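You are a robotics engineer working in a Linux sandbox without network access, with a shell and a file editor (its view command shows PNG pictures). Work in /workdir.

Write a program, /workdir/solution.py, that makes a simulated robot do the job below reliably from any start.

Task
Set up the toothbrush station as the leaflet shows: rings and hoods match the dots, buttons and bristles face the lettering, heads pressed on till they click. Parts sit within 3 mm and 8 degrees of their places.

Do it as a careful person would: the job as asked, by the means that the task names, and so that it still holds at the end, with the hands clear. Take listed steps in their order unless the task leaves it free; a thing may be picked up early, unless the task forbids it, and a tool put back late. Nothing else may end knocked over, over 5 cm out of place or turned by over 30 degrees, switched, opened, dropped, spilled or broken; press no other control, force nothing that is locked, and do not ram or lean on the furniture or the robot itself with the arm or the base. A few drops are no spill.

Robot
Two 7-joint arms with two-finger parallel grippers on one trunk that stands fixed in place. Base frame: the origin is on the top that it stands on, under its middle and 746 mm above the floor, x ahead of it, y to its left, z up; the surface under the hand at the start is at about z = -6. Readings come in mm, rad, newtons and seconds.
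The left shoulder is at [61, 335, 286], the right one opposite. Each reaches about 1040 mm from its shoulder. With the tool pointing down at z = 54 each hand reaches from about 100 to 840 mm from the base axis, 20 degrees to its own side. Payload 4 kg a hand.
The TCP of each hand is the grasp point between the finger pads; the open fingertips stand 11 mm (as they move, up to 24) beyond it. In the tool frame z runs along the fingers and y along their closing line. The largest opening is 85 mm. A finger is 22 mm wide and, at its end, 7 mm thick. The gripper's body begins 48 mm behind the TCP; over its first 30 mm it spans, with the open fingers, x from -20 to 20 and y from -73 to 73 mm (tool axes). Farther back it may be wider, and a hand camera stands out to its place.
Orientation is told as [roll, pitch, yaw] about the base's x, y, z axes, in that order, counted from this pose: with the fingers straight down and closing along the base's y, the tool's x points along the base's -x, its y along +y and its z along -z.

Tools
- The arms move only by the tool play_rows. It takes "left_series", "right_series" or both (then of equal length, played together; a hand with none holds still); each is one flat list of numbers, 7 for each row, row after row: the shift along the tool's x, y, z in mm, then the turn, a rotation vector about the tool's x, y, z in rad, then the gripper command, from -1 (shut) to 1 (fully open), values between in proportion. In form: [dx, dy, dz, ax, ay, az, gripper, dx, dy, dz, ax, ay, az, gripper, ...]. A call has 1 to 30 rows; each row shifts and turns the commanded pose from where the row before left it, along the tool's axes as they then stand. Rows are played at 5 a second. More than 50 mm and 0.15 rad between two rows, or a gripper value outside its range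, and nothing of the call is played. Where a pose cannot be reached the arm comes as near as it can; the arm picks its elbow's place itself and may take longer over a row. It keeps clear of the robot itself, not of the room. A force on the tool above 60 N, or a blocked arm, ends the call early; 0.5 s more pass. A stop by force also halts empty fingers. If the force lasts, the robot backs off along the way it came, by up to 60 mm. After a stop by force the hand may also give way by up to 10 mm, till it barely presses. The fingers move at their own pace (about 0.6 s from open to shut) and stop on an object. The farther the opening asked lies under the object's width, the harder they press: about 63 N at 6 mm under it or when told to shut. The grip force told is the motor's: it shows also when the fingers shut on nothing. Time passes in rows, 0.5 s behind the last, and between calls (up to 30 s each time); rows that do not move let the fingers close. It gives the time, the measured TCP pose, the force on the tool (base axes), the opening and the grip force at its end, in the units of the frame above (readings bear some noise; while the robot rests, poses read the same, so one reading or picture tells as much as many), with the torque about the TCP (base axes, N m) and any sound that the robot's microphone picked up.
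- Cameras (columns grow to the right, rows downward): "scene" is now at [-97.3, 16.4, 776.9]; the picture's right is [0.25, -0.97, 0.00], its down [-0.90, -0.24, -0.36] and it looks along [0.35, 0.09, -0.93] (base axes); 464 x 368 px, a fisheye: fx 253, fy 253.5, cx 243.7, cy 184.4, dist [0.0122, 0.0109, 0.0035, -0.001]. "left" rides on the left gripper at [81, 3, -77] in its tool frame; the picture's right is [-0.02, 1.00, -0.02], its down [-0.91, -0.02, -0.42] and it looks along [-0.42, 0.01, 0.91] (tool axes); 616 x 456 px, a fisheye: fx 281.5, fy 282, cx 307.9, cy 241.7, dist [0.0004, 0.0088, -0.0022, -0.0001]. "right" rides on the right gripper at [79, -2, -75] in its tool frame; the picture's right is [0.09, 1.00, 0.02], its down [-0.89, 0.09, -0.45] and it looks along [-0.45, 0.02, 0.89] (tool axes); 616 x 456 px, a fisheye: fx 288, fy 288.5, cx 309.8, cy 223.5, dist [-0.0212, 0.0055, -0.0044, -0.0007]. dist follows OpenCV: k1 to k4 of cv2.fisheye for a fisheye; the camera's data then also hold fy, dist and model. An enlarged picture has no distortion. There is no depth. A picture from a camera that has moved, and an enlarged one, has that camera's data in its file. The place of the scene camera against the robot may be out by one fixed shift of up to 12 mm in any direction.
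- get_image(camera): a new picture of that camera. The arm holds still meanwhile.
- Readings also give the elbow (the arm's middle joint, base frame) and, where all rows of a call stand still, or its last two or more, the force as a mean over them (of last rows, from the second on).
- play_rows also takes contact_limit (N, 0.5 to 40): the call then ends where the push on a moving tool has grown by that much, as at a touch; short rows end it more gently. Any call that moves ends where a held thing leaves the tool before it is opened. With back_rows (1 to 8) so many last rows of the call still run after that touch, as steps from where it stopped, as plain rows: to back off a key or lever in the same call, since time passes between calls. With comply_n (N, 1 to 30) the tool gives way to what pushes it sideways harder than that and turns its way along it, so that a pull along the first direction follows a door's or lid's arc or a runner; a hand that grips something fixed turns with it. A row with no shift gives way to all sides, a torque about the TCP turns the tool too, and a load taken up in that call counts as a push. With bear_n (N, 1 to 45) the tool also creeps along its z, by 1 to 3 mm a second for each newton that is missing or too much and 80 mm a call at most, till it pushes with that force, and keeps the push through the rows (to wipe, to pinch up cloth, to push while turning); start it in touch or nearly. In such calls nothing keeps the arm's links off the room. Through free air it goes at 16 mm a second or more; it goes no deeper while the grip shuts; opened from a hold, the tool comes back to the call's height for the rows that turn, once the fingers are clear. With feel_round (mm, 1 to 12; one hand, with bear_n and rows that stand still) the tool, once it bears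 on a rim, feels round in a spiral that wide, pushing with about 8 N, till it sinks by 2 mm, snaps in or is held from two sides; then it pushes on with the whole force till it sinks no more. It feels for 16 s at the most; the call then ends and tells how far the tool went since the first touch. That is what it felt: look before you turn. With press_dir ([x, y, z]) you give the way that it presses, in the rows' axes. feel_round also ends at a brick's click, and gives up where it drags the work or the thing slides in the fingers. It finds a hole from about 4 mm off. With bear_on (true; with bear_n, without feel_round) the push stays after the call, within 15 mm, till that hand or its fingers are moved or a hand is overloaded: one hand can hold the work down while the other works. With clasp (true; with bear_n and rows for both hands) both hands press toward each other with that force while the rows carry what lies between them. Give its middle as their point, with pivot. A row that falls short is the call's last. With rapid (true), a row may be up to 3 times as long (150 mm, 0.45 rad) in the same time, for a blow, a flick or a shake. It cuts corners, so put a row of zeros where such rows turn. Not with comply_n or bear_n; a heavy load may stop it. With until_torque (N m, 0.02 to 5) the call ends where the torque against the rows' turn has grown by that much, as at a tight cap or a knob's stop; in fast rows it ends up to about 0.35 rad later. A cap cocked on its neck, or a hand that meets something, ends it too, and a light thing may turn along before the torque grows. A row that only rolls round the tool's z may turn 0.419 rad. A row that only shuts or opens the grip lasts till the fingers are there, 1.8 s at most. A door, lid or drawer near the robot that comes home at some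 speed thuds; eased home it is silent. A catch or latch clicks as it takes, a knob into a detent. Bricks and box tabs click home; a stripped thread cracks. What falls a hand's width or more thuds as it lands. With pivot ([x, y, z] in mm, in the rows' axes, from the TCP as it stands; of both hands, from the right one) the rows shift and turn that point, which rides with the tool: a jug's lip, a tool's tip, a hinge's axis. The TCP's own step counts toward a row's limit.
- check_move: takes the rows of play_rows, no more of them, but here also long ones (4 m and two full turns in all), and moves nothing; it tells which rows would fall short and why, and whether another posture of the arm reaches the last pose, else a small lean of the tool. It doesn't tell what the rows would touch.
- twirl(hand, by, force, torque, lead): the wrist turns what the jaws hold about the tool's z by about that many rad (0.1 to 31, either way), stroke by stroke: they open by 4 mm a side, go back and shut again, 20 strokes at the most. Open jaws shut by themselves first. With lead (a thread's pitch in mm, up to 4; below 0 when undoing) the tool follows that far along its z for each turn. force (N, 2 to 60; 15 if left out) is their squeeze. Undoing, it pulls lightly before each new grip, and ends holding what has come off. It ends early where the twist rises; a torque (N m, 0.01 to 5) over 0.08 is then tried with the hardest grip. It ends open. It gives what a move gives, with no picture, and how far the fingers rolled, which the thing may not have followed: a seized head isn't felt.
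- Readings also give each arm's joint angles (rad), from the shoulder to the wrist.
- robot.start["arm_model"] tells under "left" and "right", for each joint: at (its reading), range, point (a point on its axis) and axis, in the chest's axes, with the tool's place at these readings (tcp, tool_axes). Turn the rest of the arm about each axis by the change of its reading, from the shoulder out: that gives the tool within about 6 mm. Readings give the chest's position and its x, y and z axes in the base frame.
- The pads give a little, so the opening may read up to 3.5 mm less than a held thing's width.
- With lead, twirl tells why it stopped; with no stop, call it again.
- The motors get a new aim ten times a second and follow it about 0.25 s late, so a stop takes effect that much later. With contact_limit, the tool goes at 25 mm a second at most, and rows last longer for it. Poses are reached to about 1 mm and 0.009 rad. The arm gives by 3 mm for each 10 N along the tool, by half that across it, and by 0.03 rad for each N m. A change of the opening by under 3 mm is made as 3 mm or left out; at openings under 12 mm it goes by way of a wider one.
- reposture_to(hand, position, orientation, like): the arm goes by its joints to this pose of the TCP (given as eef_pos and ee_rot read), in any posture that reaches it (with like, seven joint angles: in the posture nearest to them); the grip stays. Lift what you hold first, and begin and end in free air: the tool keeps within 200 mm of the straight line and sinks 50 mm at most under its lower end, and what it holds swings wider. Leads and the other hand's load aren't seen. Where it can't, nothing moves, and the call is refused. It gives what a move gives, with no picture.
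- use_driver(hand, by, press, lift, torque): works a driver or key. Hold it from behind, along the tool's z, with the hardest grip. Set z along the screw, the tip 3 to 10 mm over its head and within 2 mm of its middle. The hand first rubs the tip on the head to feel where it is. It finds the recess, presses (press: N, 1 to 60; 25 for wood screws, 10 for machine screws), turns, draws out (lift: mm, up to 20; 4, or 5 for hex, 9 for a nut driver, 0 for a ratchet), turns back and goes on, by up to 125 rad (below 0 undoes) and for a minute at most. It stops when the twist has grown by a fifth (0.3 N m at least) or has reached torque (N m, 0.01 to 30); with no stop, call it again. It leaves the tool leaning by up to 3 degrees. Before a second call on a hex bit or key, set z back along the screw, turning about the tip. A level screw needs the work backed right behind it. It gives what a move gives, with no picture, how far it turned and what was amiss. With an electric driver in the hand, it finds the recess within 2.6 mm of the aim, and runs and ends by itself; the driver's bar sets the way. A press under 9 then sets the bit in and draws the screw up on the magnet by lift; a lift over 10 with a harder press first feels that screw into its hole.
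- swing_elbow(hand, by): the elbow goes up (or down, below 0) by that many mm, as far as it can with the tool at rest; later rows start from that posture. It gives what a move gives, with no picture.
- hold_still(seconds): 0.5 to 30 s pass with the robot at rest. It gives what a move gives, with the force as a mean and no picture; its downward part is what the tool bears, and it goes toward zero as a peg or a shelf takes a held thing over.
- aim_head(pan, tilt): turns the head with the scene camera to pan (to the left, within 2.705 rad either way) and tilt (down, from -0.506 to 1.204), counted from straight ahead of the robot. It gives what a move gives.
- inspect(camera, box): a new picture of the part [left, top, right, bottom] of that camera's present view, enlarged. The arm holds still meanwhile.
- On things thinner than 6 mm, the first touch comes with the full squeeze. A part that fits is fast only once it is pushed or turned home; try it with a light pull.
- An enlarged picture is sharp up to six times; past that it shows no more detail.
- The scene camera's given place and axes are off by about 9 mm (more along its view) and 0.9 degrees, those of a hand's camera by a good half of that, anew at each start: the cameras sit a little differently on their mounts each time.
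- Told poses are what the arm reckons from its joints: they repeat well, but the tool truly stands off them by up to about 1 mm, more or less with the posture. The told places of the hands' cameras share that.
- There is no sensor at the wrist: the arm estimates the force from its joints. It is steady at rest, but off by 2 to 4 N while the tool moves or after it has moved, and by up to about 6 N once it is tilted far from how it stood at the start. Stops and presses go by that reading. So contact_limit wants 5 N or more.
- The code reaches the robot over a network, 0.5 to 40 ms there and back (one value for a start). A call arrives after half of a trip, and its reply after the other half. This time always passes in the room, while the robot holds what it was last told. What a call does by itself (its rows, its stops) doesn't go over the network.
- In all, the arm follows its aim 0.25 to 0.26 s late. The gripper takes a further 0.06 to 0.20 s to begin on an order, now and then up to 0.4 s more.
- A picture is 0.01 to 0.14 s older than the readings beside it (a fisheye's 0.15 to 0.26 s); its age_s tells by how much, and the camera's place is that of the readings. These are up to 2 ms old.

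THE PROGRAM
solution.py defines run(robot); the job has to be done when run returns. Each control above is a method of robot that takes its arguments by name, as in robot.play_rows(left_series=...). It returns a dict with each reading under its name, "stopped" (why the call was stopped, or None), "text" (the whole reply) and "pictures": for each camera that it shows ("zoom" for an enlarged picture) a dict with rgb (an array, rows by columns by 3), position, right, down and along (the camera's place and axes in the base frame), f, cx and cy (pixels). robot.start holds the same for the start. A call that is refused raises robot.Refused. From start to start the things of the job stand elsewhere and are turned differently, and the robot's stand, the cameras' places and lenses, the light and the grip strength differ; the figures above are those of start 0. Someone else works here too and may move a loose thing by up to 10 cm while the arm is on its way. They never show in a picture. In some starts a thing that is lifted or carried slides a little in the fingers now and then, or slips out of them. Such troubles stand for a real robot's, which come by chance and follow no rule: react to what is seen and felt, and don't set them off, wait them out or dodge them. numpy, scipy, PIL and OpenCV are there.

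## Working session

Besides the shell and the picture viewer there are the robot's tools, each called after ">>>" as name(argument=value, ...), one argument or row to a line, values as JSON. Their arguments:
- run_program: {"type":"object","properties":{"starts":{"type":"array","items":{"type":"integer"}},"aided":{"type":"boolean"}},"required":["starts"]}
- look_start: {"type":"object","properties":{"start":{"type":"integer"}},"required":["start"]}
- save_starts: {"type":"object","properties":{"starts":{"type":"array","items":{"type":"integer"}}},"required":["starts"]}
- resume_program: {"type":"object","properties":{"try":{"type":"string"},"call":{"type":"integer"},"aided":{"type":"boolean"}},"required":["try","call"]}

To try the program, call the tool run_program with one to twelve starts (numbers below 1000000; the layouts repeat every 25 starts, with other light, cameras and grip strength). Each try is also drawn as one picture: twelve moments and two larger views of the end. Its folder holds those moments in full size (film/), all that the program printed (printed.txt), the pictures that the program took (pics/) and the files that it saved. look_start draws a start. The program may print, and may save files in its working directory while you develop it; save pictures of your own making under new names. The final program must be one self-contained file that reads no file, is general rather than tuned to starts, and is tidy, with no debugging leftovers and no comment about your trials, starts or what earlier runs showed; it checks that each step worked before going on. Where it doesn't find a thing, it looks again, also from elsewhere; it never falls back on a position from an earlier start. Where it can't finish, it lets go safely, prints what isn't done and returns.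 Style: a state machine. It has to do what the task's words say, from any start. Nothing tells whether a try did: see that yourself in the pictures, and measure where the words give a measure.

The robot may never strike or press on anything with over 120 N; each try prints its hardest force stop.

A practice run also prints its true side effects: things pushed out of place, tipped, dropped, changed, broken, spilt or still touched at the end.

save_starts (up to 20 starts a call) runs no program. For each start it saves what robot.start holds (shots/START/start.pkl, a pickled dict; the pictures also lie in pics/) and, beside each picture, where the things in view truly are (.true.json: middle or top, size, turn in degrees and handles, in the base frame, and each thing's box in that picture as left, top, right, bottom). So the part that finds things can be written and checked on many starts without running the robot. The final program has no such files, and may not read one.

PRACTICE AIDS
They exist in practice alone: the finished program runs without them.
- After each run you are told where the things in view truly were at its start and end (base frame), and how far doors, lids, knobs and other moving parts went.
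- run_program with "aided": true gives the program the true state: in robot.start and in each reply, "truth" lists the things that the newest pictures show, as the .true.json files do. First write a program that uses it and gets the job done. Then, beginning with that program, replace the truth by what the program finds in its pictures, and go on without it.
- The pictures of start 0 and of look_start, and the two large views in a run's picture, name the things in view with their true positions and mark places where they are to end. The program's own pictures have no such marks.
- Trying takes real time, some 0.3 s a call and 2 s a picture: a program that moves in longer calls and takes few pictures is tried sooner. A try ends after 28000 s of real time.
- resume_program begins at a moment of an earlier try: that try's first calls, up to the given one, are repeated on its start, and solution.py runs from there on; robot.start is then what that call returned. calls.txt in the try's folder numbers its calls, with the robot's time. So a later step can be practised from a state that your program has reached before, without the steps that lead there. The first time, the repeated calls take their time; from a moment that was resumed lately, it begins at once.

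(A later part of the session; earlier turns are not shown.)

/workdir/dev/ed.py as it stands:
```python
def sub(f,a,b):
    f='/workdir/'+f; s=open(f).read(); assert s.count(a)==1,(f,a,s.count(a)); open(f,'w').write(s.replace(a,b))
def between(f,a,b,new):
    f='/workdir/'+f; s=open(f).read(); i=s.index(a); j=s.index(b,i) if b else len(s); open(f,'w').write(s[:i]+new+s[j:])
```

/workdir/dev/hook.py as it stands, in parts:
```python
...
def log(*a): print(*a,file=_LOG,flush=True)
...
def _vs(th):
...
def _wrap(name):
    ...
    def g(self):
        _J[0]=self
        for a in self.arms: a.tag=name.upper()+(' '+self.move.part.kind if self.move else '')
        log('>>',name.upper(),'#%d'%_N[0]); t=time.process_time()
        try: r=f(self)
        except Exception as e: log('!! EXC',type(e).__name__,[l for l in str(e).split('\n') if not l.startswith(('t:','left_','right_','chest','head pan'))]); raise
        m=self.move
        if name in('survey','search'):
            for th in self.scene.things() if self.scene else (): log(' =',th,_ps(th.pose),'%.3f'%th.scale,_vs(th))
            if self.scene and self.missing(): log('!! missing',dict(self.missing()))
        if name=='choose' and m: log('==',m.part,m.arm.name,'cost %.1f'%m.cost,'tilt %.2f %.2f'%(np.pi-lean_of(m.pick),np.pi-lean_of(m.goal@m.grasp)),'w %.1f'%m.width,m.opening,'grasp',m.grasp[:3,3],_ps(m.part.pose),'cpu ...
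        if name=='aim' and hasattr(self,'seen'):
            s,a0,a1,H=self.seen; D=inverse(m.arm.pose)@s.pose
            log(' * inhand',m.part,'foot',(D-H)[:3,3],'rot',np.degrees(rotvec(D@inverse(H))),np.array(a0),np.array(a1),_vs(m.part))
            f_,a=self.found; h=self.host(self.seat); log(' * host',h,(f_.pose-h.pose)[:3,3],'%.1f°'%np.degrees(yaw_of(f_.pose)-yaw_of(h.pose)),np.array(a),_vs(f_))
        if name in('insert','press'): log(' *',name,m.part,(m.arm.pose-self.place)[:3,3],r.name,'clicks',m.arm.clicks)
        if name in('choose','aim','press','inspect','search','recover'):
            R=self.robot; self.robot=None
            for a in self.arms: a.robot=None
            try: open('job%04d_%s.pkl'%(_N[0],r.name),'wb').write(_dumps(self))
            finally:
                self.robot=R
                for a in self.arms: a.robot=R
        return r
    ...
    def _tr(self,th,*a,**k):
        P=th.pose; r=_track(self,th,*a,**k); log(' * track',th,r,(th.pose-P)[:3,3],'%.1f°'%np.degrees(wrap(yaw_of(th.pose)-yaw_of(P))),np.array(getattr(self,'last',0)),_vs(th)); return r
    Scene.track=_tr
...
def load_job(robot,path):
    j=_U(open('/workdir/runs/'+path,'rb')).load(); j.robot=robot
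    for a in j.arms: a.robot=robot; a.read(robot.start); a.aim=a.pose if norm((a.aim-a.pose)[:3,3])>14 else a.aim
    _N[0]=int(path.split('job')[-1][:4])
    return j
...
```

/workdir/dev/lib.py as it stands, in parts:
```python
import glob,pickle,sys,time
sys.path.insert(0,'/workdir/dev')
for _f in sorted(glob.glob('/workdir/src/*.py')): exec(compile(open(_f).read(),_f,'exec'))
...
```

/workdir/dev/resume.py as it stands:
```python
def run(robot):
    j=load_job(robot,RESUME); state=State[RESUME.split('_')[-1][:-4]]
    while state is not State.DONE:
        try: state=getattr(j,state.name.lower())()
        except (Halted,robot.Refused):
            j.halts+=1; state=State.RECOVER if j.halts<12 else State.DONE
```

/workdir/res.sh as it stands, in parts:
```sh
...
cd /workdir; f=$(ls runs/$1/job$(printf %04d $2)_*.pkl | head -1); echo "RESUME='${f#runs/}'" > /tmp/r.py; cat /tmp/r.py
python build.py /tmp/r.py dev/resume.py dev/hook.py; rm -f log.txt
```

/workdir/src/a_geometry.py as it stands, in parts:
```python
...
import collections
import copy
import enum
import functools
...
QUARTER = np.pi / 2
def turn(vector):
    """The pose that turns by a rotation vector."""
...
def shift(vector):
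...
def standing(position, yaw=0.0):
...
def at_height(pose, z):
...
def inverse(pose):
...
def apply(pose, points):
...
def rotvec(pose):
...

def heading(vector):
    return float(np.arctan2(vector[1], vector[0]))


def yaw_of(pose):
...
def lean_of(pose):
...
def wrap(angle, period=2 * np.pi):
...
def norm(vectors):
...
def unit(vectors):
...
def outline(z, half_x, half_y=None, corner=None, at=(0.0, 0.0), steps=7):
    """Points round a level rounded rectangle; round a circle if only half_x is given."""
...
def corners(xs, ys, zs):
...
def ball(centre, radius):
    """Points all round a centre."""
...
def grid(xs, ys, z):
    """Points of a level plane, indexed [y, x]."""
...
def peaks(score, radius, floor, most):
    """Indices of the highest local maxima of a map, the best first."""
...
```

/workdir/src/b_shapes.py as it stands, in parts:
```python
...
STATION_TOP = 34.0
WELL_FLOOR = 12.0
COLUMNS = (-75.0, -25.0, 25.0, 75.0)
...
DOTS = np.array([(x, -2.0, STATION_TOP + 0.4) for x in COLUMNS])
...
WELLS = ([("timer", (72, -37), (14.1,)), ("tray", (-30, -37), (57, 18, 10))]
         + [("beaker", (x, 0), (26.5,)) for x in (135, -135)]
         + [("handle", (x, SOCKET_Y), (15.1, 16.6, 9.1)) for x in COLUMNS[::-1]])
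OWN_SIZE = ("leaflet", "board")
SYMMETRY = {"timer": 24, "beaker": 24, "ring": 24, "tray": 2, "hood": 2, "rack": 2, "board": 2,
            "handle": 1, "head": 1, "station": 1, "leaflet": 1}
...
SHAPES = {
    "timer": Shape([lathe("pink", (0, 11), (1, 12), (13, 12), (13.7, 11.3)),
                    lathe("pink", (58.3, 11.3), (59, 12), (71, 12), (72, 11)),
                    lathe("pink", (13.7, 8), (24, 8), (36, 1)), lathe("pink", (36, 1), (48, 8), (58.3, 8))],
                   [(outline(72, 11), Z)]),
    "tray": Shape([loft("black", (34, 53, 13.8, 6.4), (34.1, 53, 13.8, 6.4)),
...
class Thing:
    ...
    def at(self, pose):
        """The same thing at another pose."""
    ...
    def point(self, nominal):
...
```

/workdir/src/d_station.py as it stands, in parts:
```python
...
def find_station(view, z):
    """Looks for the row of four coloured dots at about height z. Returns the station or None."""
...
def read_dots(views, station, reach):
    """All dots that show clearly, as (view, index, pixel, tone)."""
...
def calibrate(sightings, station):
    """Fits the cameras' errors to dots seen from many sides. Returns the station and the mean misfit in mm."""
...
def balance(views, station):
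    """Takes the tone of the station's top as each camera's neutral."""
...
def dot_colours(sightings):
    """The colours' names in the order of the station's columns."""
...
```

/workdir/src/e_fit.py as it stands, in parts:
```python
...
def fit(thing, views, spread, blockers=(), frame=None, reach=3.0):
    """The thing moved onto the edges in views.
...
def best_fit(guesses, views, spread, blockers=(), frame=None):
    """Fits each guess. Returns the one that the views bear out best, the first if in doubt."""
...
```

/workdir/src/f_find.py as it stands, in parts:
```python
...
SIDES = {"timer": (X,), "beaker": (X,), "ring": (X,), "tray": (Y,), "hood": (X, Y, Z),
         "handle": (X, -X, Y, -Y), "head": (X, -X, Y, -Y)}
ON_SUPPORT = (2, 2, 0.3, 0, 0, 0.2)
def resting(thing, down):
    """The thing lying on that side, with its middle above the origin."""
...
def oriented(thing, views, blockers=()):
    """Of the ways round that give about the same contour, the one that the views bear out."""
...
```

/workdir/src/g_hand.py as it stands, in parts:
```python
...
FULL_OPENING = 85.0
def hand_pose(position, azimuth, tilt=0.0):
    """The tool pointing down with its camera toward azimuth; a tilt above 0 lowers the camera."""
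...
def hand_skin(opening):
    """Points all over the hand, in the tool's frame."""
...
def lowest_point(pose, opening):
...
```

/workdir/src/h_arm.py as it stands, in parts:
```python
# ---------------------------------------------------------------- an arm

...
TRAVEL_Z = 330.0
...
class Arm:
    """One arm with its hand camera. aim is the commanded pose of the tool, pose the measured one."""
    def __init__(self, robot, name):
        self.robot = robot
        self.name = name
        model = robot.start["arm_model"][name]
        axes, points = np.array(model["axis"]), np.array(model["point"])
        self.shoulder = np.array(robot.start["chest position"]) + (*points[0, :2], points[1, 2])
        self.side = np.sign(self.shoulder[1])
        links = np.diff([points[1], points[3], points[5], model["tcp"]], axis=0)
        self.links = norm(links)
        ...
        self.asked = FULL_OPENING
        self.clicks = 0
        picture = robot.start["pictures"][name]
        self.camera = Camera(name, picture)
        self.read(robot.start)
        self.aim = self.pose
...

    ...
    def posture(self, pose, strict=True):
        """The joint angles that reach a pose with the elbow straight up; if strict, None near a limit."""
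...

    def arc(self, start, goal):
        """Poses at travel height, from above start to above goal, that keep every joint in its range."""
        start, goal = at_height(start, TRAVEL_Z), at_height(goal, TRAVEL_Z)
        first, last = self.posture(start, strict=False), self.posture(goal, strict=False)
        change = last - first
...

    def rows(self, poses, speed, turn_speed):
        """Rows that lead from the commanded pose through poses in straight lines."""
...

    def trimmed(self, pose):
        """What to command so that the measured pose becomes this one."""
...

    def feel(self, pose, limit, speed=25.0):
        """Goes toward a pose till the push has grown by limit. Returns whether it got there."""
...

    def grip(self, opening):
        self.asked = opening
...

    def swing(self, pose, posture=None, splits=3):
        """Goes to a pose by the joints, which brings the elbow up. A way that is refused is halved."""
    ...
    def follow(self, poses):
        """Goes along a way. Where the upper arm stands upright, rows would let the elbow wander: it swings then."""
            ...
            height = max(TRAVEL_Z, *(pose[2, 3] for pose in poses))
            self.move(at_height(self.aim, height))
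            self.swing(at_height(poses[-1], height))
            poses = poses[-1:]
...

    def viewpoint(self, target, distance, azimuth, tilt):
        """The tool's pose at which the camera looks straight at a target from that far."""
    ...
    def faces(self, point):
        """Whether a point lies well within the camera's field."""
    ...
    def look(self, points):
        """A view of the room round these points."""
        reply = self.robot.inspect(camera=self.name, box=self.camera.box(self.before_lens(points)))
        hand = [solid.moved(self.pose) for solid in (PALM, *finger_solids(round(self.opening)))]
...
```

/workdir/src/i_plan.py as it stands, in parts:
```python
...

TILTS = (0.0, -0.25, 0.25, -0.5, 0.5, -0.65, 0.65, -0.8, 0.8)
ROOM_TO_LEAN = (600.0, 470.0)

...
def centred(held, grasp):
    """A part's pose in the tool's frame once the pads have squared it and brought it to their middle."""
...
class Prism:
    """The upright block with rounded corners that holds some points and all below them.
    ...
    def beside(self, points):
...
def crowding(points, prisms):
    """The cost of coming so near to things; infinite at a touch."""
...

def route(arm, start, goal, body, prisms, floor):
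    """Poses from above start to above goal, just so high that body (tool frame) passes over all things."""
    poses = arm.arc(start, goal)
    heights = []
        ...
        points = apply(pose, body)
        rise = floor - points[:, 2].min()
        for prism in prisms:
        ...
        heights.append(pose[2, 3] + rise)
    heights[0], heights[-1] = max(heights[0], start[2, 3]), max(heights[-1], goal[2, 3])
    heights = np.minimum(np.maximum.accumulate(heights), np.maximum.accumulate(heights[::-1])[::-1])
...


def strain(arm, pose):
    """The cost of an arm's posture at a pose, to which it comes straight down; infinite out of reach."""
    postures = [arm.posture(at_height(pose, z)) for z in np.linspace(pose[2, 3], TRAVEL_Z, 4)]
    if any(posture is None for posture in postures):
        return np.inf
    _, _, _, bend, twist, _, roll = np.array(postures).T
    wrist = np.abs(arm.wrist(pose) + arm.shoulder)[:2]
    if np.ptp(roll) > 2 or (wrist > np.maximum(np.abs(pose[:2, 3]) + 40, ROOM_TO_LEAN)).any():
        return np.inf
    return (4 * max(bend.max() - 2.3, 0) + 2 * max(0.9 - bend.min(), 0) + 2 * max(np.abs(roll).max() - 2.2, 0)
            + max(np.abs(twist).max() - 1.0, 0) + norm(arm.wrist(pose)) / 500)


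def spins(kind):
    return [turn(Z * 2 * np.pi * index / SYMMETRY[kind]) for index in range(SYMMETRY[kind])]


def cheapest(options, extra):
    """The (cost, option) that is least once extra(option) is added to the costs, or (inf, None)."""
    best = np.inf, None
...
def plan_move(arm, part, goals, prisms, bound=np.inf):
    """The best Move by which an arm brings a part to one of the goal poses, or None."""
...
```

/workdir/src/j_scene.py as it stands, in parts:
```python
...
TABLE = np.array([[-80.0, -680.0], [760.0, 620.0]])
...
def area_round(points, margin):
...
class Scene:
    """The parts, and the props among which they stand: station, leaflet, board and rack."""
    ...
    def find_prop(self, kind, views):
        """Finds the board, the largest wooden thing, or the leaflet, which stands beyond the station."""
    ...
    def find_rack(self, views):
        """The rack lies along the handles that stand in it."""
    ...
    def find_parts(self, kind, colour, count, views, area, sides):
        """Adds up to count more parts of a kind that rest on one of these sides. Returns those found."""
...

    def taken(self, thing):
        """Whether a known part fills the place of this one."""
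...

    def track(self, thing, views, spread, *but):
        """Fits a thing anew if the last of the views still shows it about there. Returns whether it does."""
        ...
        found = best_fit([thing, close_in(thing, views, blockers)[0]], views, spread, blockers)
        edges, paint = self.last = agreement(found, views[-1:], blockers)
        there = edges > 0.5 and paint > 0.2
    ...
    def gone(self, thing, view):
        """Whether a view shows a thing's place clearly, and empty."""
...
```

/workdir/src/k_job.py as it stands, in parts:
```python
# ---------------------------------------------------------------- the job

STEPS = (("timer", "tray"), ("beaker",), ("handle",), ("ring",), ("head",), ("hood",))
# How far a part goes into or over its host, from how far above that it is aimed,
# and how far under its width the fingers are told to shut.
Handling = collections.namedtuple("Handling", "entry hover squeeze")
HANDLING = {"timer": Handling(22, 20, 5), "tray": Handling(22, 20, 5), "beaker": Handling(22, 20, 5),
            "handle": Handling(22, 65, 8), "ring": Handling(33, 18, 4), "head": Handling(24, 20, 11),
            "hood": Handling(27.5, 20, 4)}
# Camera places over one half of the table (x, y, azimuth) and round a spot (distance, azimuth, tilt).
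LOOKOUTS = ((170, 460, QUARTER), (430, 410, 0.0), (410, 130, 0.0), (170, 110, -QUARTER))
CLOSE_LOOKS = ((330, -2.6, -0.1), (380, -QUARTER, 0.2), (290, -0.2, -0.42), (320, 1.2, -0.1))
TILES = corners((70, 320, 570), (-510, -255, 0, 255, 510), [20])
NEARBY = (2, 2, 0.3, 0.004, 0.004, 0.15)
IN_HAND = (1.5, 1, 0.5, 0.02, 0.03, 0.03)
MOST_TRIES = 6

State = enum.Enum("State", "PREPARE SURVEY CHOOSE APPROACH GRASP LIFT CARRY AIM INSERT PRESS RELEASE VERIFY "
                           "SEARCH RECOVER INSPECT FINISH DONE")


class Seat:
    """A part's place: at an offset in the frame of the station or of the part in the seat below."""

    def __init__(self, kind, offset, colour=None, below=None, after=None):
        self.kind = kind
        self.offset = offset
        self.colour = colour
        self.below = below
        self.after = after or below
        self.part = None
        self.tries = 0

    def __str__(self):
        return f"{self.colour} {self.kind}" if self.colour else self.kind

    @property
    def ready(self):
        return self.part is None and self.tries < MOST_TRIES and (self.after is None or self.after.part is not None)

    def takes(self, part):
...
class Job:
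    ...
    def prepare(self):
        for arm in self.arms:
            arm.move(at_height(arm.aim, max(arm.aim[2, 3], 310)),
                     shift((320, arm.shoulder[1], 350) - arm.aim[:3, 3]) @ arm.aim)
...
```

```bash
cd /workdir && cat > /tmp/p.py <<'E'
import sys; sys.path.insert(0,'/workdir/dev')
from ed import *
h='src/h_arm.py'; p='src/i_plan.py'; j='src/j_scene.py'
sub(h,'''        self.clicks = 0
''','''        self.clicks = 0
        self.failed = []
''')
between(h,'    def arc(','        first, last','''    def overhead(self, pose):
        """The pose at travel height above this one, leaning less if the wrist needs that; None out of reach."""
        pose = at_height(pose, TRAVEL_Z)
        for share in (0, 0.15, 0.3):
            option = pose @ turn(np.cross(pose[2, :3], Z) * share)
            if self.posture(option) is not None:
                return option
        return None

    def arc(self, goal):
        """Poses at travel height, from above the tool to above a goal, that keep every joint in its range."""
        start, goal = (at_height(pose, TRAVEL_Z) if self.overhead(pose) is None else self.overhead(pose)
                       for pose in (self.aim, goal))
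''')
between(h,'    def trimmed(','    def grip(','''    def feel(self, pose):
        """Goes straight down toward a pose. Returns whether it was stopped on the way, as by a touch."""
        if self.play(self.rows([pose], 25, 0.3), pose, contact_limit=8):
            return False
        self.aim = at_height(pose, self.pose[2, 3])
        return True

''')
sub(h,'''            self.move(at_height(self.aim, height))
''','''            self.move(at_height(poses[0], height))
''')
sub(h,'''        reply = self.robot.inspect(''','''        if apart(self.aim, self.pose, 1.7, 0.013):
            self.aim = self.pose
        reply = self.robot.inspect(''')
sub('src/a_geometry.py','def heading(','''def apart(first, second, distance, angle):
    """Whether two poses differ by more than that."""
    return norm((first - second)[:3, 3]) > distance or norm(rotvec(inverse(first) @ second)) > angle


def heading(''')
sub(p,'-0.8, 0.8)','-0.8, 0.8, -2.35, 2.35)')
sub(p,'ROOM_TO_LEAN = (600.0, 470.0)','ROOM_TO_LEAN = np.array([[-200.0, -640.0], [600.0, 470.0]])')
sub(p,'def route(arm, start, goal, body, prisms, floor):\n    """Poses from above start to above goal,','def route(arm, goal, body, prisms):\n    """Poses from above the tool to above a goal,')
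sub(p,'arm.arc(start, goal)','arm.arc(goal)')
sub(p,'rise = floor -','rise = 100 -')
sub(p,'start[2, 3]','arm.aim[2, 3]')
between(p,'def strain','def spins','''def strain(arm, pose):
    """The cost of an arm's posture at a pose, to which it comes straight down; infinite out of reach."""
    overhead = None if arm.posture(pose) is None else arm.overhead(pose)
    if overhead is None:
        return np.inf
    postures = [arm.posture(between) for between in (pose, shift(Z * 50) @ pose, shift(Z * 110) @ pose, overhead)]
    if any(posture is None for posture in postures):
        return np.inf
    _, _, _, bend, twist, _, roll = np.array(postures).T
    wrist = (arm.wrist(pose) + arm.shoulder)[:2]
    low, high = np.minimum(ROOM_TO_LEAN[0], pose[:2, 3] - 40), np.maximum(ROOM_TO_LEAN[1], pose[:2, 3] + 40)
    if np.ptp(roll) > 2 or (wrist < low).any() or (wrist > high).any():
        return np.inf
    return (4 * max(bend.max() - 2.3, 0) + 2 * max(0.9 - bend.min(), 0) + 2 * max(np.abs(roll).max() - 2.2, 0)
            + max(np.abs(twist).max() - 1.0, 0) + norm(arm.wrist(pose)) / 500
            + 6 * sum(not apart(pose, failed, 30, 0.4) for failed in arm.failed))


''')
between(j,'    def taken(','    def taken(','''    def free_spots(self, *but):
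        """A few places on the table with room round them."""
        step = 20
        plane = grid(np.arange(120, 460, step), np.arange(-440, 400, step), self.table)
        room = np.min([prism.beside(plane) - prism.top / 12 for prism in self.prisms(*but)], 0)
        return [plane[index] for index in peaks(room, 4, 35, 8)]

''')
between('src/k_job.py','# ------',None,'''# ---------------------------------------------------------------- the job

STEPS = (("timer", "tray"), ("beaker",), ("handle",), ("ring",), ("head",), ("hood",))
# How far a part goes into or over its host, from how far above that it is aimed,
# and how far under its width the fingers are told to shut.
Handling = collections.namedtuple("Handling", "entry hover squeeze")
HANDLING = {"timer": Handling(22, 20, 5), "tray": Handling(22, 20, 5), "beaker": Handling(22, 20, 5),
            "handle": Handling(22, 65, 8), "ring": Handling(33, 18, 4), "head": Handling(24, 20, 11),
            "hood": Handling(25, 20, 4)}
# Camera places over one half of the table (x, y, azimuth), and toward a spot (distance, azimuth, tilt).
LOOKOUTS = ((170, 460, QUARTER), (430, 410, 0.0), (410, 130, 0.0), (170, 110, -QUARTER))
CLOSE_LOOKS = ((330, -2.6, -0.1), (380, -QUARTER, 0.2), (290, -0.2, -0.42), (320, 1.2, -0.1))
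SEARCH_LOOKS = ((400, -2.6, -0.1), (430, -QUARTER, 0.1), (380, -0.2, -0.42), (400, 1.2, -0.1))
FRONT_LOOKS = ((320, -2.6, 0.2), (320, -3.5, 0.2))
TILES = corners((70, 320, 570), (-510, -255, 0, 255, 510), [20])
# How far off a thing may be: three shifts and three turns.
NEARBY = (2, 2, 0.3, 0.004, 0.004, 0.15)
IN_HAND = (1.5, 1, 0.5, 0.02, 0.03, 0.03)
STATION_PLAY = (1.5, 1.5, 0.3, 0, 0, 0.002)
HOST_PLAY = (1.5, 1.5, 0.3, 0.005, 0.005, 0.01)
IN_SEAT = (1.5, 1.5, 1.5, 0.02, 0.02, 0.1)
MOST_TRIES = 8
MOST_MISSES = 6
MOST_SURVEYS = 5
MOST_HALTS = 40

State = enum.Enum("State", "PREPARE SURVEY CHOOSE APPROACH GRASP LIFT CARRY AIM INSERT PRESS RELEASE VERIFY "
                           "INSPECT SEARCH RECOVER FINISH DONE")


class Seat:
    """A part's place, at an offset from its host: the station, or the part in the seat below."""

    def __init__(self, kind, offset, colour=None, below=None, after=None):
        self.kind = kind
        self.offset = np.array(offset, float)
        self.position = self.offset + (below.position if below else 0)
        self.colour = colour
        self.below = below
        self.after = after or below
        self.part = None
        self.inspected = False
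        self.tries = 0

    def __str__(self):
        return f"{self.colour} {self.kind}" if self.colour else self.kind

    @property
    def ready(self):
        return self.part is None and self.tries < MOST_TRIES and (self.after is None or self.after.part is not None)

    def takes(self, part):
        return (part.kind, part.colour) == (self.kind, self.colour)

    def goal(self, station):
        return standing(station.point(self.position), yaw_of(station.pose))

    def holds(self, part, station):
        """Whether a part sits well in this seat. Parts on a handle share its play in the station."""
        goal = self.goal(station)
        askew = wrap(yaw_of(part.pose) - yaw_of(goal), 2 * np.pi / SYMMETRY[self.kind]) * (SYMMETRY[self.kind] <= 2)
        distance, angle = (4.5, 0.12) if self.below else (3.0, 0.06)
        return norm(part.middle - part.at(goal).middle) < distance and max(abs(askew), lean_of(part.pose)) < angle


def seats_for(colours):
    """All seats in the leaflet's order, for the dots' colours from left to right."""
    wells = [Seat(kind, (*at, WELL_FLOOR)) for kind, at, _ in WELLS]
    handles = [seat for seat in wells if seat.kind == "handle"]
    rings = [Seat("ring", (0, 0, 128), colours[COLUMNS.index(seat.offset[0])], seat) for seat in handles]
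    heads = [Seat("head", (0, 0, 137.3), None, ring.below, ring) for ring in rings]
    hoods = [Seat("hood", (0, -4.25, 52.3), ring.colour, head) for ring, head in zip(rings, heads)]
    return wells + rings + heads + hoods


class Job:
    """The state machine. Each state is the method of its name, which returns the next state."""

    def __init__(self, robot):
        self.robot = robot
        self.arms = [Arm(robot, name) for name in ("left", "right")]
        self.arm = self.arms[0]  # the arm at work; the other one is parked
        self.scene = None
        self.seats = []
        self.move = None         # the planned Move of a part
        self.seat = None         # the seat that it goes to; None if it is only set down
        self.held = None         # its pose in the tool's frame while it is gripped
        self.origin = None       # its pose when it was lifted
        self.goal = None         # the pose at which it is to be let go
        self.lost = []           # parts that are no longer where they were
        self.surveys = 0
        self.halts = 0
        self.misses = 0

    def run(self):
        state = State.PREPARE
        while state is not State.DONE:
            try:
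                state = getattr(self, state.name.lower())()
            except (Halted, self.robot.Refused):
                self.halts += 1
                state = State.RECOVER if self.halts < MOST_HALTS else State.FINISH

    # -------- getting about

    def other(self, arm):
        return self.arms[arm is self.arms[0]]

    def parking(self, arm):
        middle = self.scene.station.middle[1] if self.scene else 0.0
        return hand_pose((260, np.clip(middle + arm.side * 400, -500, 420), 350), 0)

    def park(self, arm):
        if apart(arm.aim, self.parking(arm), 5, 0.1):
            arm.move(arm.arc(arm.aim)[0])
            arm.swing(self.parking(arm))

    def engage(self, arm):
        self.park(self.other(arm))
        self.arm = arm

    def travel(self, goal, *load):
        """Brings the tool over all things to above a goal."""
        body = hand_skin(round(max(self.arm.opening, self.arm.asked)))[::3]
        body = np.vstack([body, *(apply(self.held, part.shape.points) for part in load)])
        self.arm.follow(route(self.arm, goal, body, self.scene.prisms(*load)[len(self.scene.robot):]))

    def look_round(self, spot, radius, looks):
        """Views of a spot from those of several sides that the hand can get to."""
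        arm, views = self.arm, []
        for distance, azimuth, tilt in looks:
            pose = arm.viewpoint(spot, distance, arm.side * azimuth, tilt)
            prisms = self.obstacles(arm) if self.scene else []
            if strain(arm, pose) < np.inf and not crowding(apply(pose, hand_skin(round(FULL_OPENING))), prisms):
                arm.move(arm.arc(pose)[0])
                arm.asked = FULL_OPENING
                arm.follow([*arm.arc(pose), pose])
                views.append(arm.look(ball(spot, radius)))
        return views

    # -------- keeping track of the parts

    def loose(self):
        return [part for part in self.scene.parts if all(seat.part is not part for seat in self.seats)]

    def missing(self):
        """How many parts of each (kind, colour) are still to be found."""
        return (collections.Counter((seat.kind, seat.colour) for seat in self.seats)
                - collections.Counter((part.kind, part.colour) for part in self.scene.parts))

    def find_missing(self, views, area, fallen):
        for (kind, colour), count in sorted(self.missing().items(), key=lambda item: -SHAPES[item[0][0]].radius):
            sides = (-Z, *SIDES[kind]) if fallen or kind == "hood" else (-Z,)
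            self.scene.find_parts(kind, colour, count, views, area, sides)
            if kind == "handle" and "rack" not in self.scene.props:
                self.scene.find_rack(views)

    def lose(self, part):
        self.scene.parts.remove(part)
        self.lost.append(part)
        return State.SEARCH

    def holding(self):
        return self.arm.opening > max(self.arm.asked + 1, self.move.width - 5)

    @property
    def place(self):
        """The tool's pose that brings the held part to its goal."""
        return self.goal @ inverse(self.held)

    # -------- planning

    def obstacles(self, arm, *but):
        return self.scene.prisms(*but) + [Prism(outline(800, 100, at=self.parking(self.other(arm))[:2, 3]))]

    def plan(self, parts, goals, *but):
        """The best Move of one of the parts to one of the goals, or None."""
        best = None
        for part, arm in sorted(itertools.product(parts, self.arms), key=lambda pair: -pair[1].side * pair[0].middle[1]):
            best = plan_move(arm, part, goals, self.obstacles(arm, part, *but), best.cost if best else np.inf) or best
        return best

    def plan_seating(self, seat):
        """A Move of a loose part straight into a seat. One that is nearly there already goes first."""
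        goal = seat.goal(self.scene.station)
        parts = [part for part in self.loose() if seat.takes(part)]
        parts = [part for part in parts if not apart(part.pose, goal, 25, np.pi)] or parts
        covered = [seat.below.part] if seat.kind == "hood" else []
        return self.plan(parts, [goal @ spin for spin in spins(seat.kind)], *covered)

    def plan_detour(self, seat):
        """A Move to a free spot: of a part for a seat, to be taken anew from there, or of one that is in its way."""
        parts = [part for part in self.loose() if seat.takes(part)]
        neighbours = [other for other in self.loose() if any(0 < norm(other.middle - part.middle) < 110 for part in parts)]
        for part in parts + neighbours:
            spots = self.scene.free_spots()
            for side in (-Z, X, -X, Y, -Y) if lean_of(part.pose) > 2 else (-Z,):
                rest = resting(part, side).pose
                move = self.plan([part], [standing(spot, yaw) @ rest for spot in spots for yaw in np.arange(12) * np.pi / 6])
                if move:
                    return move
        return None

    # -------- states

    def prepare(self):
        for arm in self.arms:
            arm.move(at_height(arm.aim, max(arm.aim[2, 3], 310)),
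                     shift((320, arm.shoulder[1], 350) - arm.aim[:3, 3]) @ arm.aim)
        self.robot.aim_head(pan=0.0, tilt=1.05)
        self.park(self.arm)
        return State.SURVEY

    def survey(self):
        """Both hands look over the table. The first time, the station's dots show how their cameras sit."""
        self.surveys += 1
        views, station = [], self.scene and self.scene.station
        for arm in self.arms:
            self.engage(arm)
            self.park(arm)
            arm.asked = FULL_OPENING
            for x, y, azimuth in LOOKOUTS:
                spot = np.array([x, arm.side * y, 0.0])
                pose = arm.viewpoint(spot, 440, arm.side * azimuth, -0.42)
                arm.follow([*arm.arc(pose), pose])
                views.append(arm.look(ball(spot, 400)))
                station = station or find_station(views[-1], STATION_TOP - 5)
                views += [arm.look(tile + corners((-150, 150), (-150, 150), [0])) for tile in TILES if arm.faces(tile)]
            if station and not self.scene:
                views += self.look_round(station.point(DOTS.mean(0)), 115, CLOSE_LOOKS)
        if not self.scene:
            for reach in (20, 5):
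                sightings = read_dots(views, station, reach)
                station, misfit = calibrate(sightings, station)
            balance(views, station)
            self.scene = Scene(station, [arm.shoulder for arm in self.arms])
            self.seats = seats_for(dot_colours(sightings))
        for kind in OWN_SIZE:
            self.scene.find_prop(kind, views)
        for fallen in (False, True):
            self.find_missing(views, TABLE, fallen)
        self.park(self.arm)
        return State.CHOOSE

    def choose(self):
        """Plans the next move of the first step that isn't done. Each step is inspected before the next."""
        for kinds in STEPS:
            seats = [seat for seat in self.seats if seat.kind in kinds]
            for planner, seat in itertools.product((self.plan_seating, self.plan_detour), seats):
                self.move = planner(seat) if seat.ready else None
                if self.move:
                    seat.tries += 1
                    self.seat = seat if planner == self.plan_seating else None
                    return State.APPROACH
            if any(seat.part and not seat.inspected for seat in seats):
                return State.INSPECT
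        return State.FINISH

    def approach(self):
        """Comes down over the part, looking twice whether it and its neighbours are still there."""
        arm, part = self.move.arm, self.move.part
        self.engage(arm)
        arm.asked = self.move.opening
        planned = self.move.pick
        self.travel(planned)
        views = [arm.look(ball(part.middle, 120))]
        for other in self.loose():
            if self.scene.gone(other, views[0]):
                return self.lose(other)
        self.scene.track(part, views, ON_SUPPORT)
        arm.move(shift(Z * self.move.clearance) @ self.move.pick, speed=100, settle=2)
        views.append(arm.look(ball(part.middle, part.shape.radius + 12)))
        if part.kind == "hood":
            part.pose = oriented(part, views, self.scene.blockers(part)).pose
        if not self.scene.track(part, views, NEARBY):
            return self.lose(part)
        return State.CHOOSE if apart(planned, self.move.pick, 9, 0.25) else State.GRASP

    def grasp(self):
        arm, part, pick = self.arm, self.move.part, self.move.pick
        above = shift(Z * self.move.clearance) @ pick
        arm.move(above, speed=50)
        arm.feel(pick)
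        if (arm.pose - pick)[2, 3] < 3:
            arm.grip(self.move.width - HANDLING[part.kind].squeeze)
            if self.holding() and arm.opening < self.move.width + 2:
                self.held = centred(inverse(arm.pose) @ part.pose @ self.move.spin, self.move.grasp)
                self.goal, self.origin = self.move.goal, arm.pose @ self.held
                self.misses = arm.clicks = 0
                return State.LIFT if apart(self.origin, self.goal, 12, 0.3) else State.INSERT
            arm.grip(self.move.opening)
        arm.failed.append(pick)
        arm.move(above, speed=60)
        return self.lose(part)

    def lift(self):
        arm, part = self.arm, self.move.part
        rack = self.scene.props.get("rack")
        if part.kind == "handle" and rack and Prism(rack.points()).beside(part.middle) < 0 and part.bottom < rack.top - 5:
            loosen(arm, part, rack)
            self.origin = arm.pose @ self.held
        arm.move(shift(Z * 30) @ arm.aim, speed=40)
        return State.CARRY if self.holding() else State.RECOVER

    def carry(self):
        self.travel(self.place, self.move.part)
        return State.AIM if self.holding() else State.RECOVER

    def aim(self):
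        """Hovers over the goal and sees how the part hangs in the fingers and where its host stands."""
        arm, part, seat = self.arm, self.move.part, self.seat
        entry, hover, _ = HANDLING[part.kind]
        arm.move(shift(Z * (entry * part.scale + hover)) @ self.place, speed=100, settle=2)
        part.pose = arm.pose @ self.held
        view = arm.look(np.vstack([ball(part.middle, part.shape.radius + 5), ball(self.goal[:3, 3] + Z * 10, 38)]))
        slid = [part.at(shift(Z * -drop) @ arm.pose @ turn(Y * angle) @ self.held)
                for drop in (0, 3, 6, 10, 14) for angle in (0, -0.06, 0.06, -0.14, 0.14)]
        blockers = self.scene.blockers(part)
        seen = best_fit(slid, [view], IN_HAND, blockers, arm.pose)
        if agreement(seen, [view], blockers)[0] > 0.5:
            part.pose, self.held = seen.pose, inverse(arm.pose) @ seen.pose
        if seat:
            host, play = (seat.below.part, HOST_PLAY) if seat.below else (self.scene.station, STATION_PLAY)
            host = fit(host, [view], play, self.scene.blockers(host), shift(host.point(seat.offset)))
            self.goal = standing(host.point(seat.offset), yaw_of(self.goal))
        unsure = unit(arm.pose[:3, 0] * (1, 1, 0))
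        self.goal = shift(unsure * 1.5 * (self.misses // 2) * (-1) ** self.misses) @ self.goal
        arm.move(shift(Z * (entry * part.scale + 5)) @ self.place, speed=50)
        return State.INSERT

    def insert(self):
        """Lowers the part till it is borne. It has to have gone all the way by then."""
        arm, part = self.arm, self.move.part
        if (arm.aim - self.place)[2, 3] < 15:
            arm.move(at_height(self.place, arm.aim[2, 3] + 4), speed=15, turn_speed=0.2)
        borne = arm.feel(shift(Z * -9) @ self.place)
        short = (arm.pose - self.place)[2, 3]
        if not self.holding() or not self.seat:
            return State.RELEASE
        if borne and part.kind == "head" and short < 10:
            return State.PRESS
        if borne and short < 3.5:
            return State.RELEASE
        return self.miss(State.AIM) if apart(self.origin, self.goal, 12, 0.3) else State.RELEASE

    def miss(self, again):
        """Counts a failed go at the goal. After too many, the part is taken back to where it came from."""
        self.misses += 1
        if self.misses < MOST_MISSES or not self.seat:
            return again
        self.arm.failed.append(self.place)
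        self.seat, self.goal, self.misses = None, self.origin, 0
        return State.CARRY

    def press(self):
        """Pushes the head on, harder and harder, till it clicks."""
        arm = self.arm
        for _ in range(16):
            if arm.force[2] > (12 if arm.clicks else 49):
                break
            arm.move(shift(Z * -2) @ arm.aim, speed=12)
        arm.move(at_height(arm.aim, arm.pose[2, 3]), speed=30)
        return State.RELEASE

    def release(self):
        arm, part = self.arm, self.move.part
        arm.grip(self.move.width + 7)
        top = part.at(arm.pose @ self.held).top
        part.pose, self.held = self.goal, None
        if self.seat:
            self.seat.part, self.seat.inspected = part, False
        arm.move(shift(Z * (top + 12 - lowest_point(arm.pose, arm.asked))) @ arm.aim, speed=80, settle=2)
        return State.VERIFY

    def verify(self):
        """Sees whether the part stayed where it was let go."""
        part = self.move.part
        view = self.arm.look(ball(part.middle, part.shape.radius + 18))
        there = self.scene.track(part, [view], NEARBY)
        if self.seat:
            return State.CHOOSE if there and self.seat.holds(part, self.scene.station) else State.INSPECT
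        return State.CHOOSE if there else self.lose(part)

    def inspect(self):
        """Looks at newly seated parts from the front. One that sits badly counts as loose again."""
        seats = [seat for seat in self.seats if seat.part and not seat.inspected]
        points = np.vstack([seat.part.points() for seat in seats])
        spot = (points.min(0) + points.max(0)) / 2
        for seat in seats:
            seat.inspected = True
        views = []
        for arm in (self.arm, self.other(self.arm)):
            if len(views) < 2:
                self.engage(arm)
                views += self.look_round(spot, norm(points - spot).max() + 10, FRONT_LOOKS)
        for seat in seats if views else ():
            part, blockers = seat.part, self.scene.blockers(seat.part)
            rises = np.linspace(0, HANDLING[part.kind].entry, 6)
            seen = best_fit([part.at(shift(Z * rise) @ part.pose) for rise in rises], views, IN_SEAT, blockers)
            part.pose = (oriented(seen, views, blockers) if part.kind == "handle" else seen).pose
            edges, paint = agreement(part, views, blockers)
            if edges + paint / 2 < 0.45:
                seat.part = None
                self.lose(part)
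            elif not seat.holds(part, self.scene.station) and seat.tries < MOST_TRIES:
                seat.part = None
        return State.SEARCH if self.lost else State.CHOOSE

    def search(self):
        """Looks round where parts were last seen, and over the whole table if that doesn't do."""
        while self.lost:
            spot = self.lost.pop().middle * (1, 1, 0)
            self.engage(self.arms[int(spot[1] < self.scene.station.middle[1])])
            self.find_missing(self.look_round(spot, 170, SEARCH_LOOKS), area_round(spot[None], 170), True)
        return State.SURVEY if self.missing() and self.surveys < MOST_SURVEYS else State.CHOOSE

    def recover(self):
        """Goes on after a move that was cut short or a part that left the fingers."""
        arm = self.arm
        if not self.scene:
            return State.SURVEY if self.surveys < MOST_SURVEYS else State.FINISH
        if self.held is None:
            if self.move:
                arm.failed.append(self.move.pick)
            return State.SEARCH if self.lost else State.CHOOSE
        arm.grip(arm.asked)
        if self.holding():
            self.misses += 2
            return self.miss(State.CARRY)
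        if norm((arm.pose - self.place)[:2, 3]) < 8:
            return State.RELEASE
        self.move.part.pose, self.held = arm.pose @ self.held, None
        arm.grip(self.move.opening)
        return self.lose(self.move.part)

    def finish(self):
        """Sets down what is still held, takes the hands away and tells what isn't done."""
        with contextlib.suppress(Halted, self.robot.Refused):
            if self.held is not None:
                self.arm.feel(at_height(self.arm.aim, self.scene.table))
                self.arm.grip(self.move.opening)
            self.park(self.arm)
        undone = [str(seat) for seat in self.seats if seat.part is None] if self.scene else ["any part (no station seen)"]
        print("Not in place: " + ", ".join(undone) if undone else "The toothbrush station is set up.")
        return State.DONE


def run(robot):
    Job(robot).run()
''')
sub('src/a_geometry.py','import copy\n','import contextlib\nimport copy\n')
open('/workdir/src/i_plan.py','a').write('''

def loosen(arm, handle, rack):
    """A handle that stands askew jams in its socket: it is turned square while it is pressed down and rocked."""
    askew = wrap(yaw_of(handle.pose) - yaw_of(rack.pose), np.pi)
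    twist = -askew if abs(askew) < 0.91 else -wrap(askew, QUARTER)
    if abs(twist) < 0.1:
        return
    pivot, start = shift(handle.point((0, 0, 9))), arm.aim
    count = 8 * int(abs(twist) / 0.09 + 1)
    arm.move(shift(Z * -11) @ start, speed=15)
    arm.move(*(shift(Z * -11) @ pivot @ turn(rack.pose[:3, 0] * 0.06 * np.sin(index * np.pi / 4))
               @ turn(Z * twist * index / count) @ inverse(pivot) @ start for index in range(1, count + 1)))
    arm.move(shift(Z * 11) @ arm.aim, speed=30)
''')
k='dev/hook.py'
between(k,"        if name=='aim' and","        if name in('choose','aim'",'''        if name=='aim':
            D=self.held; log(' * aim',m.part,'foot',(D-H)[:3,3],'rot',np.degrees(rotvec(D@inverse(H))),_AG[0],_vs(m.part),'goal',(self.goal-m.goal)[:3,3])
        if name in('insert','press'): log(' *',name,m.part,(m.arm.pose-P)[:3,3],r.name,'clicks',m.arm.clicks)
        if name=='inspect':
            for s,p in I:
                G=s.goal(self.scene.station); log(' * inspect',p,'OK' if s.part else 'BAD !!',p.middle-p.at(G).middle,'%.1f° lean %.1f°'%(np.degrees(wrap(yaw_of(p.pose)-yaw_of(G),2*np.pi/SYMMETRY[p.kind])),np.degrees(lean_of(p.pose))),getattr(p,'ag',0),_vs(p))
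        if r.name in('SEARCH','RECOVER','SURVEY') and name!='prepare' or (name,r.name) in(('verify','INSPECT'),('insert','AIM'),('approach','CHOOSE')): log('!!',name,'->',r.name,'#%d'%_N[0],m and m.part,[str(p) for p in self.lost])
''')
sub(k,"        try: r=f(self)\n","        H=self.held; P=None if H is None else self.place; I=[(s,s.part) for s in self.seats if s.part and not s.inspected]\n        try: r=f(self)\n")
sub(k,"log('==',m.part,m.arm.name,","log('==','#%d'%_N[0],m.part,'' if self.seat else 'DETOUR !!',m.arm.name,")
sub(k,"log('!! EXC',","log('!! EXC',name,'#%d'%_N[0],")
sub(k,"np.array(getattr(self,'last',0))","_AG[0]")
sub(k,"'chest','head pan'))]); raise","'chest','head pan','left joints','right joints'))]); raise")
open('/workdir/'+k,'a').write('''_AG=[0]; _ag=agreement
def agreement(th,*a,**k):
    r=_ag(th,*a,**k); _AG[0]=th.ag=np.array(r); return r
''')
sub(j,'edges, paint = self.last = ','edges, paint = ')
between('dev/resume.py','            j.halts',None,'            j.halts+=1; state=State.RECOVER if j.halts<MOST_HALTS else State.FINISH\n')
E
python /tmp/p.py && python build.py dev/hook.py; rm -f log.txt
cat > rep.sh <<'E'
#!/bin/bash
cd /workdir; for d in runs/$1*; do echo "## $d: $(tail -n 3 $d/printed.txt | cut -c1-200)"; grep -E '!!|^wall|REFUSED' $d/log.txt | cut -c1-${2:-220} | head -${3:-25}; done
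E
chmod +x rep.sh
```

```text
(no output)
```

>>> run_program(
  starts=[28,25,27],
  aided=true,
)

```text
start 28: the program ran to its end; ended at 1148 s after 725 calls; force stops 4, the hardest at 75 N; side effects: tb rack tipped; picture: runs/023_start28/film.png
truly, at the start (base frame, mm): toothbrush handle middle [270.0, 347.0, 78.0], turned 2.0 degrees; red ring middle [385.0, -374.0, 2.0], turned -33.0 degrees; red hood middle [125.0, -417.0, 11.0], turned -162.0 degrees; toothbrush handle middle [261.0, 296.0, 78.0], turned -14.0 degrees; yellow ring middle [405.0, -512.0, 2.0], turned -131.0 degrees; yellow hood middle [241.0, -332.0, 21.0], turned -86.0 degrees; toothbrush handle middle [252.0, 244.0, 78.0], turned -177.0 degrees; green ring middle [515.0, -394.0, 2.0], turned 11.0 degrees; green hood middle [108.0, -139.0, 11.0], turned 119.0 degrees; toothbrush handle middle [242.0, 193.0, 78.0], turned -19.0 degrees; blue ring middle [323.0, -556.0, 2.0], turned 160.0 degrees; blue hood middle [377.0, -324.0, 11.0], turned -83.0 degrees; rinsing beaker middle [103.0, 224.0, 34.0], turned 131.0 degrees; rinsing beaker middle [351.0, 235.0, 34.0], turned -23.0 degrees; floss tray middle [11.0, -199.0, 14.0], turned -109.0 degrees; sand timer middle [456.0, 294.0, 31.0], turned -102.0 degrees
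truly, at the end (base frame, mm): toothbrush handle middle [285.0, -130.0, 84.0], turned -99.0 degrees; red ring middle [385.0, -374.0, 2.0], turned -33.0 degrees; red hood middle [125.0, -417.0, 11.0], turned -162.0 degrees; toothbrush handle middle [293.0, -85.0, 84.0], turned -96.0 degrees; yellow ring middle [405.0, -512.0, 2.0], turned -131.0 degrees; yellow hood middle [241.0, -332.0, 21.0], turned -86.0 degrees; toothbrush handle middle [195.0, 261.0, 10.0], turned 82.0 degrees; green ring middle [293.0, -85.0, 132.0], turned 124.0 degrees; green hood middle [289.0, -85.0, 198.0], turned 81.0 degrees; toothbrush handle middle [381.0, -30.0, 11.0], turned -37.0 degrees; blue ring middle [285.0, -130.0, 132.0], turned -116.0 degrees; blue hood middle [282.0, -129.0, 198.0], turned -99.0 degrees; rinsing beaker middle [289.0, 65.0, 45.0], turned 63.0 degrees; rinsing beaker middle [250.0, -182.0, 45.0], turned -77.0 degrees; floss tray middle [241.0, -25.0, 25.0], turned -99.0 degrees; sand timer middle [225.0, -119.0, 42.0], turned -180.0 degrees
Not in place: handle, handle, yellow ring, red ring, head, head, yellow hood, red hood

start 25: the program ran to its end; ended at 398 s after 302 calls; force stops 0; side effects: none; picture: runs/023_start25/film.png
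truly, at the start (base frame, mm): toothbrush handle middle [209.0, 358.0, 83.0], turned -160.0 degrees; red ring middle [340.0, -335.0, 9.0], turned -38.0 degrees; red hood middle [236.0, -459.0, 9.0], turned 20.0 degrees; toothbrush handle middle [197.0, 301.0, 83.0], turned -134.0 degrees; yellow ring middle [325.0, -243.0, -1.0], turned -124.0 degrees; yellow hood middle [392.0, -116.0, 9.0], turned -3.0 degrees; toothbrush handle middle [185.0, 245.0, 83.0], turned 80.0 degrees; green ring middle [553.0, -370.0, -1.0], turned 92.0 degrees; green hood middle [377.0, -485.0, 19.0], turned 141.0 degrees; toothbrush handle middle [173.0, 189.0, 83.0], turned 46.0 degrees; blue ring middle [174.0, -69.0, -1.0], turned -101.0 degrees; blue hood middle [148.0, -384.0, 9.0], turned 66.0 degrees; rinsing beaker middle [390.0, 494.0, 35.0], turned 147.0 degrees; rinsing beaker middle [364.0, 268.0, 35.0], turned -56.0 degrees; floss tray middle [20.0, -139.0, 12.0], turned 104.0 degrees; sand timer middle [437.0, 9.0, 31.0], turned -126.0 degrees
truly, at the end (base frame, mm): toothbrush handle middle [209.0, 358.0, 83.0], turned -160.0 degrees; red ring middle [340.0, -335.0, 9.0], turned -38.0 degrees; red hood middle [236.0, -459.0, 9.0], turned 20.0 degrees; toothbrush handle middle [197.0, 301.0, 83.0], turned -134.0 degrees; yellow ring middle [325.0, -243.0, -1.0], turned -124.0 degrees; yellow hood middle [392.0, -116.0, 9.0], turned -3.0 degrees; toothbrush handle middle [185.0, 245.0, 83.0], turned 80.0 degrees; green ring middle [553.0, -370.0, -1.0], turned 92.0 degrees; green hood middle [377.0, -485.0, 19.0], turned 141.0 degrees; toothbrush handle middle [173.0, 189.0, 83.0], turned 46.0 degrees; blue ring middle [174.0, -69.0, -1.0], turned -101.0 degrees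; blue hood middle [148.0, -384.0, 9.0], turned 66.0 degrees; rinsing beaker middle [390.0, 494.0, 35.0], turned 147.0 degrees; rinsing beaker middle [364.0, 268.0, 35.0], turned -56.0 degrees; floss tray middle [20.0, -139.0, 12.0], turned 104.0 degrees; sand timer middle [437.0, 9.0, 31.0], turned -126.0 degrees
Not in place: any part (no station seen)

start 27: the program ran to its end; ended at 429 s after 300 calls; force stops 0; side effects: none; picture: runs/023_start27/film.png
truly, at the start (base frame, mm): toothbrush handle middle [305.0, 289.0, 74.0], turned 81.0 degrees; red ring middle [331.0, -489.0, -6.0], turned -156.0 degrees; red hood middle [203.0, -540.0, 4.0], turned 17.0 degrees; toothbrush handle middle [294.0, 236.0, 74.0], turned 137.0 degrees; yellow ring middle [411.0, -443.0, -6.0], turned 136.0 degrees; yellow hood middle [74.0, -473.0, 4.0], turned -148.0 degrees; toothbrush handle middle [282.0, 183.0, 74.0], turned -90.0 degrees; green ring middle [194.0, -445.0, 4.0], turned 46.0 degrees; green hood middle [188.0, -486.0, 14.0], turned 91.0 degrees; toothbrush handle middle [271.0, 130.0, 74.0], turned -153.0 degrees; blue ring middle [361.0, -181.0, -6.0], turned -76.0 degrees; blue hood middle [355.0, -272.0, 4.0], turned -108.0 degrees; rinsing beaker middle [431.0, 212.0, 28.0], turned 45.0 degrees; rinsing beaker middle [402.0, 94.0, 28.0], turned 86.0 degrees; floss tray middle [334.0, -403.0, 7.0], turned -109.0 degrees; sand timer middle [115.0, 122.0, 25.0], turned 36.0 degrees
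truly, at the end (base frame, mm): toothbrush handle middle [305.0, 289.0, 74.0], turned 81.0 degrees; red ring middle [331.0, -489.0, -6.0], turned -156.0 degrees; red hood middle [203.0, -540.0, 4.0], turned 17.0 degrees; toothbrush handle middle [294.0, 236.0, 74.0], turned 137.0 degrees; yellow ring middle [411.0, -443.0, -6.0], turned 136.0 degrees; yellow hood middle [74.0, -473.0, 4.0], turned -148.0 degrees; toothbrush handle middle [282.0, 183.0, 74.0], turned -90.0 degrees; green ring middle [194.0, -445.0, 4.0], turned 46.0 degrees; green hood middle [188.0, -486.0, 14.0], turned 91.0 degrees; toothbrush handle middle [271.0, 130.0, 74.0], turned -153.0 degrees; blue ring middle [361.0, -181.0, -6.0], turned -76.0 degrees; blue hood middle [355.0, -272.0, 4.0], turned -108.0 degrees; rinsing beaker middle [431.0, 212.0, 28.0], turned 45.0 degrees; rinsing beaker middle [402.0, 94.0, 28.0], turned 86.0 degrees; floss tray middle [334.0, -403.0, 7.0], turned -109.0 degrees; sand timer middle [115.0, 122.0, 25.0], turned 36.0 degrees
Not in place: any part (no station seen)
```

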